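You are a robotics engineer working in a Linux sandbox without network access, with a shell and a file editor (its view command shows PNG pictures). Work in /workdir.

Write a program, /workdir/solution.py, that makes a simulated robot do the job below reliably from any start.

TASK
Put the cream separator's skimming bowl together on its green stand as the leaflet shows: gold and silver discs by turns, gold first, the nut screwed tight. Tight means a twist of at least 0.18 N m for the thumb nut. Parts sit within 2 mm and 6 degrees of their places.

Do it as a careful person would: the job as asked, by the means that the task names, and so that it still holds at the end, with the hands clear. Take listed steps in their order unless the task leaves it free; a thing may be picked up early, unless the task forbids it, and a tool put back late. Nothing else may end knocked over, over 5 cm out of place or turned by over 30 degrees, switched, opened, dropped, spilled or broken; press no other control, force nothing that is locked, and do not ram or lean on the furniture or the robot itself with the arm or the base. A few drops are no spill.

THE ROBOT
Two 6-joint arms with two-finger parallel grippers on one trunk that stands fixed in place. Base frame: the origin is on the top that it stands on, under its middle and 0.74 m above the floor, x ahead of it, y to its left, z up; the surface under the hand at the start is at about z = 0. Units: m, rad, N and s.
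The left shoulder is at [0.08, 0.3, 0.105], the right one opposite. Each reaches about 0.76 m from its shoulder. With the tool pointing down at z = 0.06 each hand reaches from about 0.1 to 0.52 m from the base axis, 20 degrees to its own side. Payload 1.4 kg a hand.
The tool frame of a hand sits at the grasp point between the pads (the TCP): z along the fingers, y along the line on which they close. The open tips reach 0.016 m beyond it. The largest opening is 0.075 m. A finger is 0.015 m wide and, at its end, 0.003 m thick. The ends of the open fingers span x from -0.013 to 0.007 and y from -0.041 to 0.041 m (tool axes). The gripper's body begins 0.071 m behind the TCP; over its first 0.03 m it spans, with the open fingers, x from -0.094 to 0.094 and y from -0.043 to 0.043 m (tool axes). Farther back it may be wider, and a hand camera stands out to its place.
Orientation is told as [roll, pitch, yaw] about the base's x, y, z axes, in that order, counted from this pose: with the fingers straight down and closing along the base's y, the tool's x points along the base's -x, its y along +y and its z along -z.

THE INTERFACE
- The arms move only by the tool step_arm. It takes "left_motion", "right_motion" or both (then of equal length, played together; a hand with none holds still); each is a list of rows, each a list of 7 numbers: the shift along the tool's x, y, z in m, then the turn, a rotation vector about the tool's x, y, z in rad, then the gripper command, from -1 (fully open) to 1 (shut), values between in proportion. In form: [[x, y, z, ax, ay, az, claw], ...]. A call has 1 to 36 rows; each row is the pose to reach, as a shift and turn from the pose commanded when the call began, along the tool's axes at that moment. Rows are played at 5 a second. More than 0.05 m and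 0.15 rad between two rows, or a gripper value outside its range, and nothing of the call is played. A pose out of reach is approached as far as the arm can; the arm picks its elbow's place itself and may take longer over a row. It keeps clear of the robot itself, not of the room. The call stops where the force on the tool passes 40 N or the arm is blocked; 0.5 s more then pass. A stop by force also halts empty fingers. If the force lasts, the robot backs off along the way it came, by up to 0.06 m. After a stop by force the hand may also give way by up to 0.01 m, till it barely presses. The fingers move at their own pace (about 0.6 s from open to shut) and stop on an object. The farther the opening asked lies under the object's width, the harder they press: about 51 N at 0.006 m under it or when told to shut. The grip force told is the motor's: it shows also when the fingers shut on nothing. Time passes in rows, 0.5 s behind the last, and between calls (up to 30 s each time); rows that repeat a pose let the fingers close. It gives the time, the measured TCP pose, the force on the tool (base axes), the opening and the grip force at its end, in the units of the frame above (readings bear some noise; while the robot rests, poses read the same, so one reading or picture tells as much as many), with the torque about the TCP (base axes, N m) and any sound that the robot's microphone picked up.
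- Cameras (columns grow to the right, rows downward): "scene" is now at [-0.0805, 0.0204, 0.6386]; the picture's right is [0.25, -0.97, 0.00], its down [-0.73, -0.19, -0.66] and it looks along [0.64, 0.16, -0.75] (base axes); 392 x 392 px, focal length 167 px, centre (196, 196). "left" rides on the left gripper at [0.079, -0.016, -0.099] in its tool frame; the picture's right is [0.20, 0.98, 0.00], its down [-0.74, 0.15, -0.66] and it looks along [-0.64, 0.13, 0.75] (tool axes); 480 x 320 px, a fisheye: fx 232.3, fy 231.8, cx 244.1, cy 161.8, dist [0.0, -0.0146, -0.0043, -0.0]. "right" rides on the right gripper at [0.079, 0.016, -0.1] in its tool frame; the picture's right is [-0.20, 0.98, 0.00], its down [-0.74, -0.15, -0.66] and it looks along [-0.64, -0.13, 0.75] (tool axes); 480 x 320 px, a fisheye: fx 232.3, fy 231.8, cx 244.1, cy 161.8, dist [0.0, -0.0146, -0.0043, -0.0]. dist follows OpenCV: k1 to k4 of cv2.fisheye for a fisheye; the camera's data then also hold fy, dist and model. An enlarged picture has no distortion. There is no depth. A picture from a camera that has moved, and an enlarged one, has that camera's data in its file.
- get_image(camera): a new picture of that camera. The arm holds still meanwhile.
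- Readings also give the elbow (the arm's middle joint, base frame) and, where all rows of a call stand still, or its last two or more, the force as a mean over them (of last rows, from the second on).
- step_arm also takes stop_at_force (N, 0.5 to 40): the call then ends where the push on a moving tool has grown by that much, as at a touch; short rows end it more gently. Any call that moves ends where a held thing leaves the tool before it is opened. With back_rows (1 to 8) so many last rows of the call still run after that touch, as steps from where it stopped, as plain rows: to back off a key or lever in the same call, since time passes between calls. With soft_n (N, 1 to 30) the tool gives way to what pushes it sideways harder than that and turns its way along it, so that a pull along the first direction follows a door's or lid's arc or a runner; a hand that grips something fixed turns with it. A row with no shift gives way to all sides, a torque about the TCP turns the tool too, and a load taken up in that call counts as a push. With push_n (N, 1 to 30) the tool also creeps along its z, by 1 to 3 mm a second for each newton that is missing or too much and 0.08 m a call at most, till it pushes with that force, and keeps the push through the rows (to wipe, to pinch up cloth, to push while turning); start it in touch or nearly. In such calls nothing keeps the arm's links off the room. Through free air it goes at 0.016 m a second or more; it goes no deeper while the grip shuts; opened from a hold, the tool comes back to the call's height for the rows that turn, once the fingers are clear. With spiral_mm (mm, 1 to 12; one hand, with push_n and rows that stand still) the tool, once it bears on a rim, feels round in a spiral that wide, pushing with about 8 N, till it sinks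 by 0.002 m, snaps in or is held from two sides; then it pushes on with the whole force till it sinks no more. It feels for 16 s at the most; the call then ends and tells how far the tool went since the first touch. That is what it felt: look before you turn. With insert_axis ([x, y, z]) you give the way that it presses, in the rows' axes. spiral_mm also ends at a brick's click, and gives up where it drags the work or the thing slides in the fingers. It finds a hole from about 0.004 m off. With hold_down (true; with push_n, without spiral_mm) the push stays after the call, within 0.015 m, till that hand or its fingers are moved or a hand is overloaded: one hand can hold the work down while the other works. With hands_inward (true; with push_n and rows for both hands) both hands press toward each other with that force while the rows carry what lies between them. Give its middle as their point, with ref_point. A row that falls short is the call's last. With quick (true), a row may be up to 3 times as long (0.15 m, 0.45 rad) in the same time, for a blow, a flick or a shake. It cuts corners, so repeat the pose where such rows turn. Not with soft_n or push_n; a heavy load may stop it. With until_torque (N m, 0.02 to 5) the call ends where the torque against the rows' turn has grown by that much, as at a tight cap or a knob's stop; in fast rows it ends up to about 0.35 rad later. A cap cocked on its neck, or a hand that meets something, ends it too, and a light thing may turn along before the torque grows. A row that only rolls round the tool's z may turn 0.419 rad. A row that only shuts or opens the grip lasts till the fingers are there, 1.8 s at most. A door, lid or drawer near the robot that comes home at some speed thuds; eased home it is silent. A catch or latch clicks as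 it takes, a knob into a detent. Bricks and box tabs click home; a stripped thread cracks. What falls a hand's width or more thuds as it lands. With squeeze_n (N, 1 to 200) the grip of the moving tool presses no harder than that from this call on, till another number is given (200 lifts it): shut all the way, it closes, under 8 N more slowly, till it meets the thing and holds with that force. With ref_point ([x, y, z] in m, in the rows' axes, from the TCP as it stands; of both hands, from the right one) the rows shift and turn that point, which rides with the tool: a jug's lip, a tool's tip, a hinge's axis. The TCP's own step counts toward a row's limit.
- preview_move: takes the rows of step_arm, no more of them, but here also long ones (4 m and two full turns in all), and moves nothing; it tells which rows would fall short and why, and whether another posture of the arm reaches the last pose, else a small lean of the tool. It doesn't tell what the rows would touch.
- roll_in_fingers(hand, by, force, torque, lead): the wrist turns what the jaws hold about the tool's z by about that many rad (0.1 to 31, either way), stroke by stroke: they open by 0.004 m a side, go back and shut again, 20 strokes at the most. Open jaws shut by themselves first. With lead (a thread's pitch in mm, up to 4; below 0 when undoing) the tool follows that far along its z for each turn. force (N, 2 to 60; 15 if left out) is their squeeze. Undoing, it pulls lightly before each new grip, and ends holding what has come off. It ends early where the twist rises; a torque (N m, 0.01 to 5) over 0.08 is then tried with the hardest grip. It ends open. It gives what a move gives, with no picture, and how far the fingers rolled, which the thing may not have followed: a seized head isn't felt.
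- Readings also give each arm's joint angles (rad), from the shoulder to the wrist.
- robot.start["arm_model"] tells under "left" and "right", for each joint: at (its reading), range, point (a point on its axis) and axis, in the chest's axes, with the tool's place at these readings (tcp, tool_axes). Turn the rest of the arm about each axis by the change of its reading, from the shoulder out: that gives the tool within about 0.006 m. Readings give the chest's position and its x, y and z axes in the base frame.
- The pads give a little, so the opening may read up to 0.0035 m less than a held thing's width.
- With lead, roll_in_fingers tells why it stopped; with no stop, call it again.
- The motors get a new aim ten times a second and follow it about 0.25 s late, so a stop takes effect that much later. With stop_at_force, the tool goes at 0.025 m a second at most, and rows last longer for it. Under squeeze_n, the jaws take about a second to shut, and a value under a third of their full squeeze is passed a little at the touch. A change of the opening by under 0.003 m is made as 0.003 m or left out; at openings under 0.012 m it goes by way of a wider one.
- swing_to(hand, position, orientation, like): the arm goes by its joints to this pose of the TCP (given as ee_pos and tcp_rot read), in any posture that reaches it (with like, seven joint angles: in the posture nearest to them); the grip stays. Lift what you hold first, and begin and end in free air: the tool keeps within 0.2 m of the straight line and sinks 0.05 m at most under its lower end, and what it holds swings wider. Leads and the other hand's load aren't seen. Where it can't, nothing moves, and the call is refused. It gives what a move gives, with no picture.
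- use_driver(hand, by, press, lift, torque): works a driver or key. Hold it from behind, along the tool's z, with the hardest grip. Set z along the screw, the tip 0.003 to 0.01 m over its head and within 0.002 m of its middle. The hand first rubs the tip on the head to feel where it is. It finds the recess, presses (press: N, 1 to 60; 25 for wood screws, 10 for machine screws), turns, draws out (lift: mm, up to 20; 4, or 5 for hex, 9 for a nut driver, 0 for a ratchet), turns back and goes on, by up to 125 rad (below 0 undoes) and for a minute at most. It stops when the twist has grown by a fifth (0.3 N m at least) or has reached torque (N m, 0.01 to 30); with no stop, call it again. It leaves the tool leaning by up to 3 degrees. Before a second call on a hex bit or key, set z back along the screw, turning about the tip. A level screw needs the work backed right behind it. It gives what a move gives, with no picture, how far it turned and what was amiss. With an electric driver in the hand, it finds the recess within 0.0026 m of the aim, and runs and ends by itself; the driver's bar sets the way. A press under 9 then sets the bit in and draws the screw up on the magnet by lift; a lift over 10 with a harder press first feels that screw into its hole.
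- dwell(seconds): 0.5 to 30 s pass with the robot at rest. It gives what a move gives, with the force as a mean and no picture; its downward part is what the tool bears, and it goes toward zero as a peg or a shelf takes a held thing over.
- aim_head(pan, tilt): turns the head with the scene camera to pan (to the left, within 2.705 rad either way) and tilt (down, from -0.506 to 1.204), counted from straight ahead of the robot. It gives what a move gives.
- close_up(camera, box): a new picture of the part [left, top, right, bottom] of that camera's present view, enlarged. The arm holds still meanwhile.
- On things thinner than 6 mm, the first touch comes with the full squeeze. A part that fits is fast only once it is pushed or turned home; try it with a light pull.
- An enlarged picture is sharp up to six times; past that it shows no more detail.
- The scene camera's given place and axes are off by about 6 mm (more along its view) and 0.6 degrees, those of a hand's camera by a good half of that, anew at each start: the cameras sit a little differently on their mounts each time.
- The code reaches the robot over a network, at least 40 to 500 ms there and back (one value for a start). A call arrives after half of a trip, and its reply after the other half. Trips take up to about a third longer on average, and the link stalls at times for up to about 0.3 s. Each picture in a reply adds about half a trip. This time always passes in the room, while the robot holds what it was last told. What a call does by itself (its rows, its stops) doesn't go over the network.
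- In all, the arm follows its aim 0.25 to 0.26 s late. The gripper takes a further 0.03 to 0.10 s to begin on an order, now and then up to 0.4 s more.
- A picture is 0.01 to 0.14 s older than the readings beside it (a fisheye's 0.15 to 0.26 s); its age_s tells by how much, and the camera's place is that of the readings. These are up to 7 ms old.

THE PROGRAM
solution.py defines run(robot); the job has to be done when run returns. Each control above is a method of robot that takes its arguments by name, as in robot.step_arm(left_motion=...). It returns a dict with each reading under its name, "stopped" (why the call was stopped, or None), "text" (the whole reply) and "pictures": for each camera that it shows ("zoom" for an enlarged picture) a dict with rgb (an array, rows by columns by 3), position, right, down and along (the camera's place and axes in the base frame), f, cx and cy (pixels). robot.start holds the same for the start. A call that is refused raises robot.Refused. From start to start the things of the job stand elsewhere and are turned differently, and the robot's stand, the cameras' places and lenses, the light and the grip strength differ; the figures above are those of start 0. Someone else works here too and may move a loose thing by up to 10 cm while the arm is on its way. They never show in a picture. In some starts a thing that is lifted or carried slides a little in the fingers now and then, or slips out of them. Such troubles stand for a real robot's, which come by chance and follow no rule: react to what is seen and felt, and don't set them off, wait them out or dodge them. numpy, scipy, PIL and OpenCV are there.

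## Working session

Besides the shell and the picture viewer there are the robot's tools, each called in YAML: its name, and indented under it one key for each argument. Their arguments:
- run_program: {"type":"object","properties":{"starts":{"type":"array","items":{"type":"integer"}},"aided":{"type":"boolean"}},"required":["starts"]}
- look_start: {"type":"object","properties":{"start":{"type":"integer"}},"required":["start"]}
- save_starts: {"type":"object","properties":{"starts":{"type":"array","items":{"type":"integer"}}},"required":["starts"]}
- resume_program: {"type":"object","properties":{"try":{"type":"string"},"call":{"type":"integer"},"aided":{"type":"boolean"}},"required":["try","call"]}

Start 0 reads:
clock: 0.0
left_ee_pos: [0.3998, 0.2967, 0.1249]
left_tcp_rot: [-0.009, -0.007, 0.009]
left_contact_force: [-0.2, 0.1, 0.0]
left_wrist_torque: [0.0, -0.02, 0.04]
left_gripper_width: 0.0751
left_gripper_force: 0.1
left_joint angles: [0.003, 0.431, 0.0, 1.297, 1.405, 1.562, 0.014]
left_elbow: [0.19, 0.299, 0.345]
right_ee_pos: [0.3989, -0.297, 0.1309]
right_tcp_rot: [0.009, -0.007, -0.009]
right_contact_force: [-1.1, 0.2, -0.4]
right_wrist_torque: [0.0, 0.02, 0.03]
right_gripper_width: 0.0751
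right_gripper_force: 0.1
right_joint angles: [0.003, 0.433, 0.0, 1.272, 1.429, 1.562, 0.012]
right_elbow: [0.1909, -0.2999, 0.3452]
chest position: [-0.0, -0.0, 0.1051]
chest axes: [[1.0, 0.0, 0.0], [0.0, 1.0, 0.0], [0.0, 0.0, 1.0]]
head pan, tilt: [0.25, 0.848]
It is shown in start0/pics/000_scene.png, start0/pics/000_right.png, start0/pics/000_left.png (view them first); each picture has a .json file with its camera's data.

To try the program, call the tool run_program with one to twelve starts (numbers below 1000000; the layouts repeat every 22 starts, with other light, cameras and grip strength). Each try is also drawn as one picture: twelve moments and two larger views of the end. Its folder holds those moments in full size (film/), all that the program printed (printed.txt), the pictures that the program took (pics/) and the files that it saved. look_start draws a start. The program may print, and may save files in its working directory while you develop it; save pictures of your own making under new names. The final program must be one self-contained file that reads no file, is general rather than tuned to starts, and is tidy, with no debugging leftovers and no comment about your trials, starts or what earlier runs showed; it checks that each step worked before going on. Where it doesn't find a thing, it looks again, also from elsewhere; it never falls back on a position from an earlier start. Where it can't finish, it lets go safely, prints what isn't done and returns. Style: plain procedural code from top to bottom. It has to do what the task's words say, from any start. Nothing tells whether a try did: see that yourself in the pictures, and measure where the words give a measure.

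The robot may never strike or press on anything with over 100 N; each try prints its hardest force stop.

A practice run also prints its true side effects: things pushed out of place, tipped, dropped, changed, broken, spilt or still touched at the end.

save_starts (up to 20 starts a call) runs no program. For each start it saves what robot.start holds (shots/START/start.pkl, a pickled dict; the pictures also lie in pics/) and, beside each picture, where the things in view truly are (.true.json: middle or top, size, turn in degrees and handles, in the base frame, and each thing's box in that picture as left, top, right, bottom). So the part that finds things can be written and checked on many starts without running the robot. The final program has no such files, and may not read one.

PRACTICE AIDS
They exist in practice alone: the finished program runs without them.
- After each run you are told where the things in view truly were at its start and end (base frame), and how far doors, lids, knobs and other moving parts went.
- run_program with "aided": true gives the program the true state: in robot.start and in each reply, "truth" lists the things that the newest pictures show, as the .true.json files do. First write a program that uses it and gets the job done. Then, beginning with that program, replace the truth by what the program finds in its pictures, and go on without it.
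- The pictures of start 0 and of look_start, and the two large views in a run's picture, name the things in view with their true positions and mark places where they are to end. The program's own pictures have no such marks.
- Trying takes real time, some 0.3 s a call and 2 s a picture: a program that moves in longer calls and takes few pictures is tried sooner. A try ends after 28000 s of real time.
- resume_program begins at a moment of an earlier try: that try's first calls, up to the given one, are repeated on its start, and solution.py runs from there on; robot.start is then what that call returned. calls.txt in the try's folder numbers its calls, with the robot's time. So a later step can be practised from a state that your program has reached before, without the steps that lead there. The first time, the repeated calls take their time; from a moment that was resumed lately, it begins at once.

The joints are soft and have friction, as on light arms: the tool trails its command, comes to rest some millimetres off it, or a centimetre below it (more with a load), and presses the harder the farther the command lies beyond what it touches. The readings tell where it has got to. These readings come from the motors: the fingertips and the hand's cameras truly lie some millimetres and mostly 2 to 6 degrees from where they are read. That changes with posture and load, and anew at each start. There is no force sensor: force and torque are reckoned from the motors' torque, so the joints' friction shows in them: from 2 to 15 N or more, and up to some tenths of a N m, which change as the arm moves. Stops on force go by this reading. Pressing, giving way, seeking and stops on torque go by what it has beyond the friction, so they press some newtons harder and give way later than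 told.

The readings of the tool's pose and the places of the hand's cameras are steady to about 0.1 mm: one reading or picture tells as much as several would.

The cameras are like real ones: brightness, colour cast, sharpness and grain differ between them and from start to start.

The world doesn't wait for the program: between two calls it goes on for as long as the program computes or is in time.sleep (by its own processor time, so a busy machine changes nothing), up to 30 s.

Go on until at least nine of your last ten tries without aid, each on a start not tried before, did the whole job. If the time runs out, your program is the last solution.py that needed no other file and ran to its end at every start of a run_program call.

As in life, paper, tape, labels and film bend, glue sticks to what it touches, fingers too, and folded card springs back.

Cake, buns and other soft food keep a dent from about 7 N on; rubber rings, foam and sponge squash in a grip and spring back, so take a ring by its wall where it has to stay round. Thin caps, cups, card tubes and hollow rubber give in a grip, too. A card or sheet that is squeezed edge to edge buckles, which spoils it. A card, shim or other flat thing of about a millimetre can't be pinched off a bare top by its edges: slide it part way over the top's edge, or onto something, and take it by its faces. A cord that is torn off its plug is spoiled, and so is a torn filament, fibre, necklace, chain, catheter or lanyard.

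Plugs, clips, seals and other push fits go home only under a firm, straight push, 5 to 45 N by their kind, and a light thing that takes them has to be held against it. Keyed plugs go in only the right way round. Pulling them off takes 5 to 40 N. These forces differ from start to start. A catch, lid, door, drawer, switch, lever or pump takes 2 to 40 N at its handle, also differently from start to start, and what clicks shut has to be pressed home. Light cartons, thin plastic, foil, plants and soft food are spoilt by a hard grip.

```bash
cd /workdir; ls -laR . | head -50; cat start0/pics/*.json; nproc; free -g; python3 -c "import cv2, scipy, numpy; print(cv2.__version__, scipy.__version__, numpy.__version__)"
```

```text
.:
total 16
drwxr-xr-x  4 agent agent 4096 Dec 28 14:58 .
drwxr-xr-x 22 root  root  4096 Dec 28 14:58 ..
drwxr-xr-x  2 agent agent 4096 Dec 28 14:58 pics
drwxr-xr-x  3 agent agent 4096 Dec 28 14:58 start0

./pics:
total 8
drwxr-xr-x 2 agent agent 4096 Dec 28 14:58 .
drwxr-xr-x 4 agent agent 4096 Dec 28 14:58 ..

./start0:
total 12
drwxr-xr-x 3 agent agent 4096 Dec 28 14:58 .
drwxr-xr-x 4 agent agent 4096 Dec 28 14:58 ..
drwxr-xr-x 2 agent agent 4096 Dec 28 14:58 pics

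./start0/pics:
total 808
drwxr-xr-x 2 agent agent   4096 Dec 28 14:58 .
drwxr-xr-x 3 agent agent   4096 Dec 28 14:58 ..
-rw-r--r-- 1 agent agent    271 Jan  1  1970 000_left.json
-rw-r--r-- 1 agent agent 234345 Jan  1  1970 000_left.png
-rw-r--r-- 1 agent agent    272 Jan  1  1970 000_right.json
-rw-r--r-- 1 agent agent 261791 Jan  1  1970 000_right.png
-rw-r--r-- 1 agent agent    198 Jan  1  1970 000_scene.json
-rw-r--r-- 1 agent agent 304003 Jan  1  1970 000_scene.png
{"position": [0.3203, 0.2802, 0.2231], "right": [-0.2121, 0.9772, -0.0108], "down": [0.7323, 0.1663, 0.6604], "along": [0.6471, 0.1322, -0.7508], "f": 232.3, "cx": 244.1, "cy": 161.8, "fy": 231.8, "dist": [0.0, -0.0146, -0.0043, -0.0], "model": "fisheye", "age_s": 0.231}{"position": [0.3195, -0.2802, 0.2301], "right": [0.2104, 0.9776, 0.0085], "down": [0.7328, -0.1634, 0.6605], "along": [0.6471, -0.1328, -0.7507], "f": 232.3, "cx": 244.1, "cy": 161.8, "fy": 231.8, "dist": [0.0, -0.0146, -0.0043, -0.0], "model": "fisheye", "age_s": 0.218}{"position": [-0.0805, 0.0204, 0.6386], "right": [0.2478, -0.9688, 0.0], "down": [-0.7272, -0.186, -0.6607], "along": [0.6401, 0.1638, -0.7506], "f": 167.4, "cx": 196.0, "cy": 196.0, "age_s": 0.035}2
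               total        used        free      shared  buff/cache   available
Mem:               3           0           3           0           0           3
Swap:              0           0           0
4.12.0 1.16.1 2.3.5
```

View /workdir/start0/pics/000_scene.png

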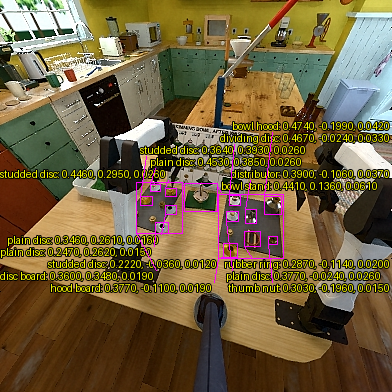

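View /workdir/start0/pics/000_right.png

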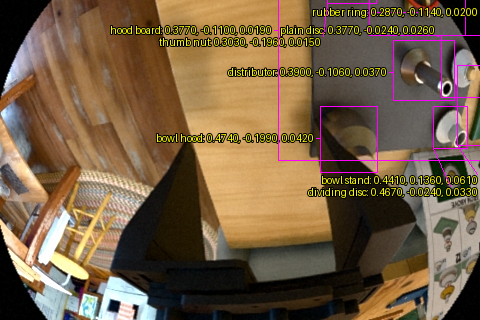

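View /workdir/start0/pics/000_left.png

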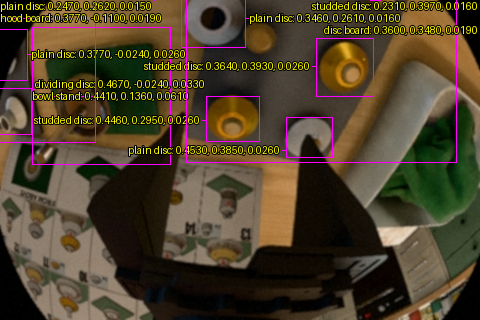

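save_starts:
  starts: [0,1,2,3,4,5,6,7,8,9,10,11,12,13,14,15,16,17,18,19]

```text
shots/0: start.pkl, pics/000_scene.true.json, pics/000_right.true.json, pics/000_left.true.json
shots/1: start.pkl, pics/000_scene.true.json, pics/000_right.true.json, pics/000_left.true.json
shots/2: start.pkl, pics/000_scene.true.json, pics/000_right.true.json, pics/000_left.true.json
shots/3: start.pkl, pics/000_scene.true.json, pics/000_right.true.json, pics/000_left.true.json
shots/4: start.pkl, pics/000_scene.true.json, pics/000_right.true.json, pics/000_left.true.json
shots/5: start.pkl, pics/000_scene.true.json, pics/000_right.true.json, pics/000_left.true.json
shots/6: start.pkl, pics/000_scene.true.json, pics/000_right.true.json, pics/000_left.true.json
shots/7: start.pkl, pics/000_scene.true.json, pics/000_right.true.json, pics/000_left.true.json
shots/8: start.pkl, pics/000_scene.true.json, pics/000_right.true.json, pics/000_left.true.json
shots/9: start.pkl, pics/000_scene.true.json, pics/000_right.true.json, pics/000_left.true.json
shots/10: start.pkl, pics/000_scene.true.json, pics/000_right.true.json, pics/000_left.true.json
shots/11: start.pkl, pics/000_scene.true.json, pics/000_right.true.json, pics/000_left.true.json
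shots/12: start.pkl, pics/000_scene.true.json, pics/000_right.true.json, pics/000_left.true.json
shots/13: start.pkl, pics/000_scene.true.json, pics/000_right.true.json, pics/000_left.true.json
shots/14: start.pkl, pics/000_scene.true.json, pics/000_right.true.json, pics/000_left.true.json
shots/15: start.pkl, pics/000_scene.true.json, pics/000_right.true.json, pics/000_left.true.json
shots/16: start.pkl, pics/000_scene.true.json, pics/000_right.true.json, pics/000_left.true.json
shots/17: start.pkl, pics/000_scene.true.json, pics/000_right.true.json, pics/000_left.true.json
shots/18: start.pkl, pics/000_scene.true.json, pics/000_right.true.json, pics/000_left.true.json
shots/19: start.pkl, pics/000_scene.true.json, pics/000_right.true.json, pics/000_left.true.json
```

look_start:
  start: 1

```text
clock: 0.0
left_ee_pos: [0.3997, 0.2966, 0.13]
left_tcp_rot: [-0.009, -0.007, 0.007]
left_contact_force: [-1.8, 0.3, 0.0]
left_wrist_torque: [0.0, 0.01, 0.04]
left_gripper_width: 0.0749
left_gripper_force: 0.0
left_joint angles: [0.005, 0.433, 0.0, 1.274, 1.428, 1.562, 0.012]
left_elbow: [0.191, 0.299, 0.3451]
right_ee_pos: [0.3999, -0.2968, 0.1304]
right_tcp_rot: [0.009, -0.007, -0.007]
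right_contact_force: [-0.5, 1.1, -0.9]
right_wrist_torque: [-0.02, 0.0, 0.01]
right_gripper_width: 0.0749
right_gripper_force: 0.1
right_joint angles: [0.003, 0.435, 0.0, 1.271, 1.429, 1.562, 0.01]
right_elbow: [0.191, -0.2989, 0.3439]
chest position: [0.0001, -0.0, 0.105]
chest axes: [[1.0, 0.0, 0.0], [0.0, 1.0, 0.0], [0.0, 0.0, 1.0]]
head pan, tilt: [-0.017, 1.084]
pictures: runs/002_start1/pics/000_scene.png, runs/002_start1/pics/000_right.png, runs/002_start1/pics/000_left.png
```

```bash
cd /workdir; ls -R shots/0 runs; cat shots/0/pics/000_scene.true.json; python3 -c "
import pickle
d=pickle.load(open('shots/0/start.pkl','rb'))
for k,v in d.items():
    if k=='pictures':
        for c,p in v.items(): print(c,{a:(b.shape if a=='rgb' else b) for a,b in p.items()})
    else: print(k,v)
"
```

```text
runs:
002_start1

runs/002_start1:
pics

runs/002_start1/pics:
000_left.json
000_left.png
000_right.json
000_right.png
000_scene.json
000_scene.png

shots/0:
pics
start.pkl

shots/0/pics:
000_left.json
000_left.png
000_left.true.json
000_right.json
000_right.png
000_right.true.json
000_scene.json
000_scene.png
000_scene.true.json
{"time_s": 0.0, "things": [{"name": "bowl stand", "centre": [0.441, 0.136, 0.061], "size": [0.15, 0.11, 0.121], "yaw": -84.0, "tilt": 0, "foot_top_z": [0.0, 0.121], "box": [184, 183, 217, 211]}, {"name": "rubber ring", "centre": [0.287, -0.114, 0.02], "size": [0.064, 0.062, 0.005], "yaw": -90.0, "tilt": 0, "foot_top_z": [0.017, 0.022], "box": [244, 231, 260, 246]}, {"name": "distributor", "centre": [0.39, -0.106, 0.037], "size": [0.049, 0.049, 0.058], "yaw": -19.0, "tilt": 0, "foot_top_z": [0.008, 0.066], "box": [245, 209, 256, 223]}, {"name": "studded disc", "centre": [0.231, 0.397, 0.016], "size": [0.054, 0.054, 0.016], "yaw": -144.0, "tilt":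 0, "foot_top_z": [0.008, 0.024]}, {"name": "plain disc", "centre": [0.346, 0.261, 0.016], "size": [0.054, 0.054, 0.016], "yaw": 175.0, "tilt": 0, "foot_top_z": [0.008, 0.024], "box": [165, 205, 176, 214]}, {"name": "studded disc", "centre": [0.446, 0.295, 0.026], "size": [0.054, 0.054, 0.016], "yaw": -15.0, "tilt": 0, "foot_top_z": [0.018, 0.034], "box": [165, 188, 176, 196]}, {"name": "plain disc", "centre": [0.247, 0.262, 0.015], "size": [0.054, 0.054, 0.016], "yaw": 30.0, "tilt": 15, "foot_top_z": [-0.003, 0.032], "box": [155, 222, 168, 233]}, {"name": "studded disc", "centre": [0.222, -0.036, 0.012], "size": [0.054, 0.054, 0.016], "yaw": -107.0, "tilt": 10, "foot_top_z": [-0.001, 0.026], "box": [223, 243, 237, 257]}, {"name": "plain disc", "centre": [0.453, 0.385, 0.026], "size": [0.054, 0.054, 0.016], "yaw": 105.0, "tilt": 0, "foot_top_z": [0.018, 0.034], "box": [150, 184, 160, 191]}, {"name": "studded disc", "centre": [0.364, 0.393, 0.026], "size": [0.054, 0.054, 0.016], "yaw": 145.0, "tilt": 0, "foot_top_z": [0.018, 0.034], "box": [140, 196, 152, 205]}, {"name": "plain disc", "centre": [0.377, -0.024, 0.026], "size": [0.054, 0.054, 0.016], "yaw": -170.0, "tilt": 0, "foot_top_z": [0.018, 0.034], "box": [226, 211, 238, 221]}, {"name": "dividing disc", "centre": [0.467, -0.024, 0.033], "size": [0.054, 0.054, 0.03], "yaw": -90.0, "tilt": 0, "foot_top_z": [0.018, 0.048], "box": [229, 195, 240, 205]}, {"name": "bowl hood", "centre": [0.474, -0.199, 0.042], "size": [0.063, 0.063, 0.067], "yaw": 169.0, "tilt": 0, "foot_top_z": [0.008, 0.075], "box": [264, 196, 281, 214]}, {"name": "thumb nut", "centre": [0.303, -0.196, 0.015], "size": [0.03, 0.03, 0.014], "yaw": 149.0, "tilt": 0, "foot_top_z": [0.008, 0.022], "box": [268, 236, 277, 244]}, {"name": "disc board", "centre":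 [0.36, 0.348, 0.019], "size": [0.18, 0.27, 0.038], "yaw": -95.0, "tilt": 0, "foot_top_z": [0.0, 0.038], "box": [136, 182, 182, 233]}, {"name": "hood board", "centre": [0.377, -0.11, 0.019], "size": [0.25, 0.27, 0.038], "yaw": -90.0, "tilt": 0, "foot_top_z": [0.0, 0.038], "box": [218, 194, 283, 258]}]}stopped None
text clock: 0.0
left_ee_pos: [0.3998, 0.2967, 0.1249]
left_tcp_rot: [-0.009, -0.007, 0.009]
left_contact_force: [-0.2, 0.1, 0.0]
left_wrist_torque: [0.0, -0.02, 0.04]
left_gripper_width: 0.0751
left_gripper_force: 0.1
left_joint angles: [0.003, 0.431, 0.0, 1.297, 1.405, 1.562, 0.014]
left_elbow: [0.19, 0.299, 0.345]
right_ee_pos: [0.3989, -0.297, 0.1309]
right_tcp_rot: [0.009, -0.007, -0.009]
right_contact_force: [-1.1, 0.2, -0.4]
right_wrist_torque: [0.0, 0.02, 0.03]
right_gripper_width: 0.0751
right_gripper_force: 0.1
right_joint angles: [0.003, 0.433, 0.0, 1.272, 1.429, 1.562, 0.012]
right_elbow: [0.1909, -0.2999, 0.3452]
chest position: [-0.0, -0.0, 0.1051]
chest axes: [[1.0, 0.0, 0.0], [0.0, 1.0, 0.0], [0.0, 0.0, 1.0]]
head pan, tilt: [0.25, 0.848]
clock 0.0
left_ee_pos [0.3998, 0.2967, 0.1249]
left_tcp_rot [-0.009, -0.007, 0.009]
left_contact_force [-0.2, 0.1, 0.0]
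left_wrist_torque [0.0, -0.02, 0.04]
left_gripper_width 0.0751
left_gripper_force 0.1
left_joint angles [0.003, 0.431, 0.0, 1.297, 1.405, 1.562, 0.014]
left_elbow [0.19, 0.299, 0.345]
right_ee_pos [0.3989, -0.297, 0.1309]
right_tcp_rot [0.009, -0.007, -0.009]
right_contact_force [-1.1, 0.2, -0.4]
right_wrist_torque [0.0, 0.02, 0.03]
right_gripper_width 0.0751
right_gripper_force 0.1
right_joint angles [0.003, 0.433, 0.0, 1.272, 1.429, 1.562, 0.012]
right_elbow [0.1909, -0.2999, 0.3452]
chest position [-0.0, -0.0, 0.1051]
chest axes [[1.0, 0.0, 0.0], [0.0, 1.0, 0.0], [0.0, 0.0, 1.0]]
head pan, tilt [0.25, 0.848]
scene {'position': array([-0.0805,  0.0204,  0.6386]), 'right': array([ 0.2478, -0.9688,  0.    ]), 'down': array([-0.7272, -0.186 , -0.6607]), 'along': array([ 0.6401,  0.1638, -0.7506]), 'f': 167.4, 'cx': 196.0, 'cy': 196.0, 'age_s': 0.035, 'rgb': (392, 392, 3)}
right {'position': array([ 0.3195, -0.2802,  0.2301]), 'right': array([0.2104, 0.9776, 0.0085]), 'down': array([ 0.7328, -0.1634,  0.6605]), 'along': array([ 0.6471, -0.1328, -0.7507]), 'f': 232.3, 'cx': 244.1, 'cy': 161.8, 'fy': 231.8, 'dist': array([ 0.    , -0.0146, -0.0043, -0.    ]), 'model': 'fisheye', 'age_s': 0.218, 'rgb': (320, 480, 3)}
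left {'position': array([0.3203, 0.2802, 0.2231]), 'right': array([-0.2121,  0.9772, -0.0108]), 'down': array([0.7323, 0.1663, 0.6604]), 'along': array([ 0.6471,  0.1322, -0.7508]), 'f': 232.3, 'cx': 244.1, 'cy': 161.8, 'fy': 231.8, 'dist': array([ 0.    , -0.0146, -0.0043, -0.    ]), 'model': 'fisheye', 'age_s': 0.231, 'rgb': (320, 480, 3)}
arm_model {'left': {'at': [0.00401, 0.43162, 0.0, 1.29748, 1.40516, 1.56242, 0.01326], 'range': [[-2.58309, 3.01942], [-1.53589, 2.05949], [0.0, 0.0], [0.03491, 3.05433], [-1.53589, 1.53589], [0.03491, 3.10669], [-2.05949, 2.05949]], 'point': [[0.06, 0.3, -0.0409], [0.08, 0.2999, 0.0], [0.08, 0.2999, 0.0], [0.1905, 0.2994, 0.2398], [0.4419, 0.2984, 0.2604], [0.4819, 0.2983, 0.1867], [0.4426, 0.2982, 0.1511]], 'axis': [[0.0, 0.0, -1.0], [0.0041, 1.0, 0.0], [0.0, 0.0, 0.0], [0.0041, 1.0, 0.0], [0.0041, 1.0, 0.0], [1.0, -0.0041, 0.0072], [-0.0072, 0.0084, 0.9999]], 'slides': [False, False, False, False, False, False, False], 'tcp': [0.3996, 0.2967, 0.0198], 'tool_axes': [[-0.9999, -0.0091, -0.0071], [-0.0091, 0.9999, -0.0084], [0.0072, -0.0084, -0.9999]]}, 'right': {'at': [0.00349, 0.43267, 0.0, 1.27235, 1.42995, 1.56242, 0.01187], 'range': [[-2.58309, 3.01942], [-1.53589, 2.05949], [0.0, 0.0], [0.03491, 3.05433], [-1.53589, 1.53589], [0.03491, 3.10669], [-2.05949, 2.05949]], 'point': [[0.06, -0.3, -0.0409], [0.08, -0.2999, 0.0], [0.08, -0.2999, 0.0], [0.1907, -0.2995, 0.2397], [0.4415, -0.2986, 0.2664], [0.4815, -0.2985, 0.1927], [0.4422, -0.2984, 0.1571]], 'axis': [[0.0, 0.0, 1.0], [-0.0035, 1.0, 0.0], [0.0, 0.0, 0.0], [-0.0035, 1.0, 0.0], [-0.0035, 1.0, 0.0], [-1.0, -0.0035, -0.0066], [0.0066, 0.0084, -0.9999]], 'slides': [False, False, False, False, False, False, False], 'tcp': [0.3991, -0.2969, 0.0258], 'tool_axes': [[-0.9999, 0.0084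, -0.0065], [0.0083, 0.9999, 0.0085], [0.0066, 0.0084, -0.9999]]}}
```

View /workdir/runs/002_start1/pics/000_scene.png

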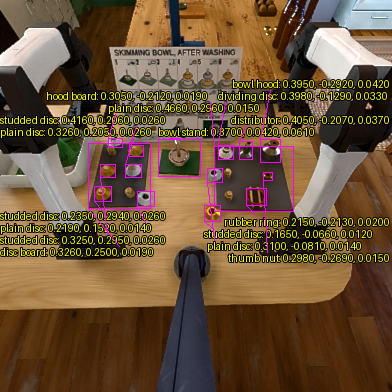

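```bash
cd /workdir; cat > solution.py <<'E'
def run(robot):
    r=robot.close_up(camera="scene", box=[105,40,245,150])
    print(r["text"]); print({k:(v.shape if k=='rgb' else v) for k,v in r["pictures"]["zoom"].items()})
    robot.close_up(camera="scene", box=[105,40,175,110])
    robot.close_up(camera="scene", box=[170,40,240,110])
    robot.close_up(camera="scene", box=[105,90,175,150])
    robot.close_up(camera="scene", box=[170,90,240,150])
    robot.close_up(camera="scene", box=[80,135,165,220])
    robot.close_up(camera="scene", box=[145,125,211,191])
    robot.close_up(camera="scene", box=[200,135,295,230])
    r=robot.get_image(camera="scene")
    print(r["text"])
E
```

```text
(no output)
```

run_program:
  starts: [1]
  aided: true

```text
start 1: the program ran to its end; ended at 2 s after 9 calls; force stops 0; side effects: none; picture: runs/003_start1/film.png
truly, at the start (base frame, m): bowl stand middle [0.37, 0.042, 0.061], turned -94.0 degrees; rubber ring middle [0.215, -0.213, 0.02], turned -92.0 degrees; distributor middle [0.405, -0.207, 0.037], turned 120.0 degrees; studded disc middle [0.235, 0.294, 0.026], turned -90.0 degrees; plain disc middle [0.326, 0.205, 0.026], turned -50.0 degrees; studded disc middle [0.416, 0.206, 0.026], turned -10.0 degrees; plain disc middle [0.219, 0.152, 0.014], turned -20.0 degrees; studded disc middle [0.165, -0.066, 0.012], turned 172.0 degrees; plain disc middle [0.466, 0.296, 0.015], turned 180.0 degrees; studded disc middle [0.325, 0.295, 0.026], turned 150.0 degrees; plain disc middle [0.31, -0.081, 0.014], turned 174.0 degrees; dividing disc middle [0.398, -0.129, 0.033], turned -92.0 degrees; bowl hood middle [0.395, -0.292, 0.042], turned -79.0 degrees; thumb nut middle [0.298, -0.269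, 0.015], turned 179.0 degrees; disc board middle [0.326, 0.25, 0.019], turned -90.0 degrees; hood board middle [0.305, -0.212, 0.019], turned -92.0 degrees
truly, at the end (base frame, m): bowl stand middle [0.37, 0.042, 0.061], turned -94.0 degrees; rubber ring middle [0.215, -0.213, 0.02], turned -92.0 degrees; distributor middle [0.405, -0.207, 0.037], turned 120.0 degrees; studded disc middle [0.235, 0.294, 0.026], turned -90.0 degrees; plain disc middle [0.326, 0.205, 0.026], turned -50.0 degrees; studded disc middle [0.416, 0.206, 0.026], turned -10.0 degrees; plain disc middle [0.219, 0.152, 0.014], turned -20.0 degrees; studded disc middle [0.165, -0.066, 0.012], turned 172.0 degrees; plain disc middle [0.466, 0.296, 0.015], turned 180.0 degrees; studded disc middle [0.325, 0.295, 0.026], turned 150.0 degrees; plain disc middle [0.31, -0.081, 0.014], turned 174.0 degrees; dividing disc middle [0.398, -0.129, 0.033], turned -92.0 degrees; bowl hood middle [0.395, -0.292, 0.042], turned -79.0 degrees; thumb nut middle [0.298, -0.269, 0.015], turned 179.0 degrees; disc board middle [0.326, 0.25, 0.019], turned -90.0 degrees; hood board middle [0.305, -0.212, 0.019], turned -92.0 degrees
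2.80 times; it has an f, cx and cy of its own
{'position': array([-0.0931, -0.0012,  0.6209]), 'right': array([-0.0178, -0.9998,  0.    ]), 'down': array([-0.8839,  0.0157, -0.4674]), 'along': array([ 0.4673, -0.0083, -0.8841]), 'f': 565.0, 'cx': 254.8, 'cy': 478.8, 'age_s': 0.094, 'rgb': (392, 392, 3)}
taken
```

```bash
cd /workdir; ls -R runs/003_start1; cat runs/003_start1/calls.txt; cat runs/003_start1/printed.txt
```

```text
runs/003_start1:
calls.txt
film
film.png
pics
printed.txt
solution.py

runs/003_start1/film:
00_0s.png
01_0s.png
02_0s.png
03_2s.png
04_2s.png
05_2s.png
06_2s.png
07_2s.png
08_2s.png
09_2s.png
10_2s.png
11_2s.png

runs/003_start1/pics:
000_left.json
000_left.png
000_right.json
000_right.png
000_scene.json
000_scene.png
001_zoom.json
001_zoom.png
002_zoom.json
002_zoom.png
003_zoom.json
003_zoom.png
004_zoom.json
004_zoom.png
005_zoom.json
005_zoom.png
006_zoom.json
006_zoom.png
007_zoom.json
007_zoom.png
008_zoom.json
008_zoom.png
009_scene.json
009_scene.png
1 0.1 s close_up
2 0.4 s close_up
3 0.7 s close_up
4 0.9 s close_up
5 1.2 s close_up
6 1.4 s close_up
7 1.7 s close_up
8 2.0 s close_up
9 2.3 s get_image
2.80 times; it has an f, cx and cy of its own
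{'position': array([-0.0931, -0.0012,  0.6209]), 'right': array([-0.0178, -0.9998,  0.    ]), 'down': array([-0.8839,  0.0157, -0.4674]), 'along': array([ 0.4673, -0.0083, -0.8841]), 'f': 565.0, 'cx': 254.8, 'cy': 478.8, 'age_s': 0.094, 'rgb': (392, 392, 3)}
taken
```

```bash
cd /workdir; mkdir -p tmp; cat > tools_m.py <<'E'
import sys, numpy as np
from PIL import Image
# montage: out cols scale files...
out, cols, scale = sys.argv[1], int(sys.argv[2]), float(sys.argv[3])
ims=[Image.open(f).convert('RGB') for f in sys.argv[4:]]
ims=[i.resize((int(i.width*scale),int(i.height*scale)),Image.LANCZOS) for i in ims]
w=max(i.width for i in ims); h=max(i.height for i in ims)
rows=(len(ims)+cols-1)//cols
M=Image.new('RGB',(w*cols,h*rows))
for k,i in enumerate(ims): M.paste(i,((k%cols)*w,(k//cols)*h))
M.save(out)
E
P=runs/003_start1/pics; python3 tools_m.py tmp/a.png 2 2 $P/002_zoom.png $P/003_zoom.png $P/004_zoom.png $P/005_zoom.png;  python3 tools_m.py tmp/b.png 2 2 $P/001_zoom.png $P/006_zoom.png $P/007_zoom.png $P/008_zoom.png
```

```text
(no output)
```

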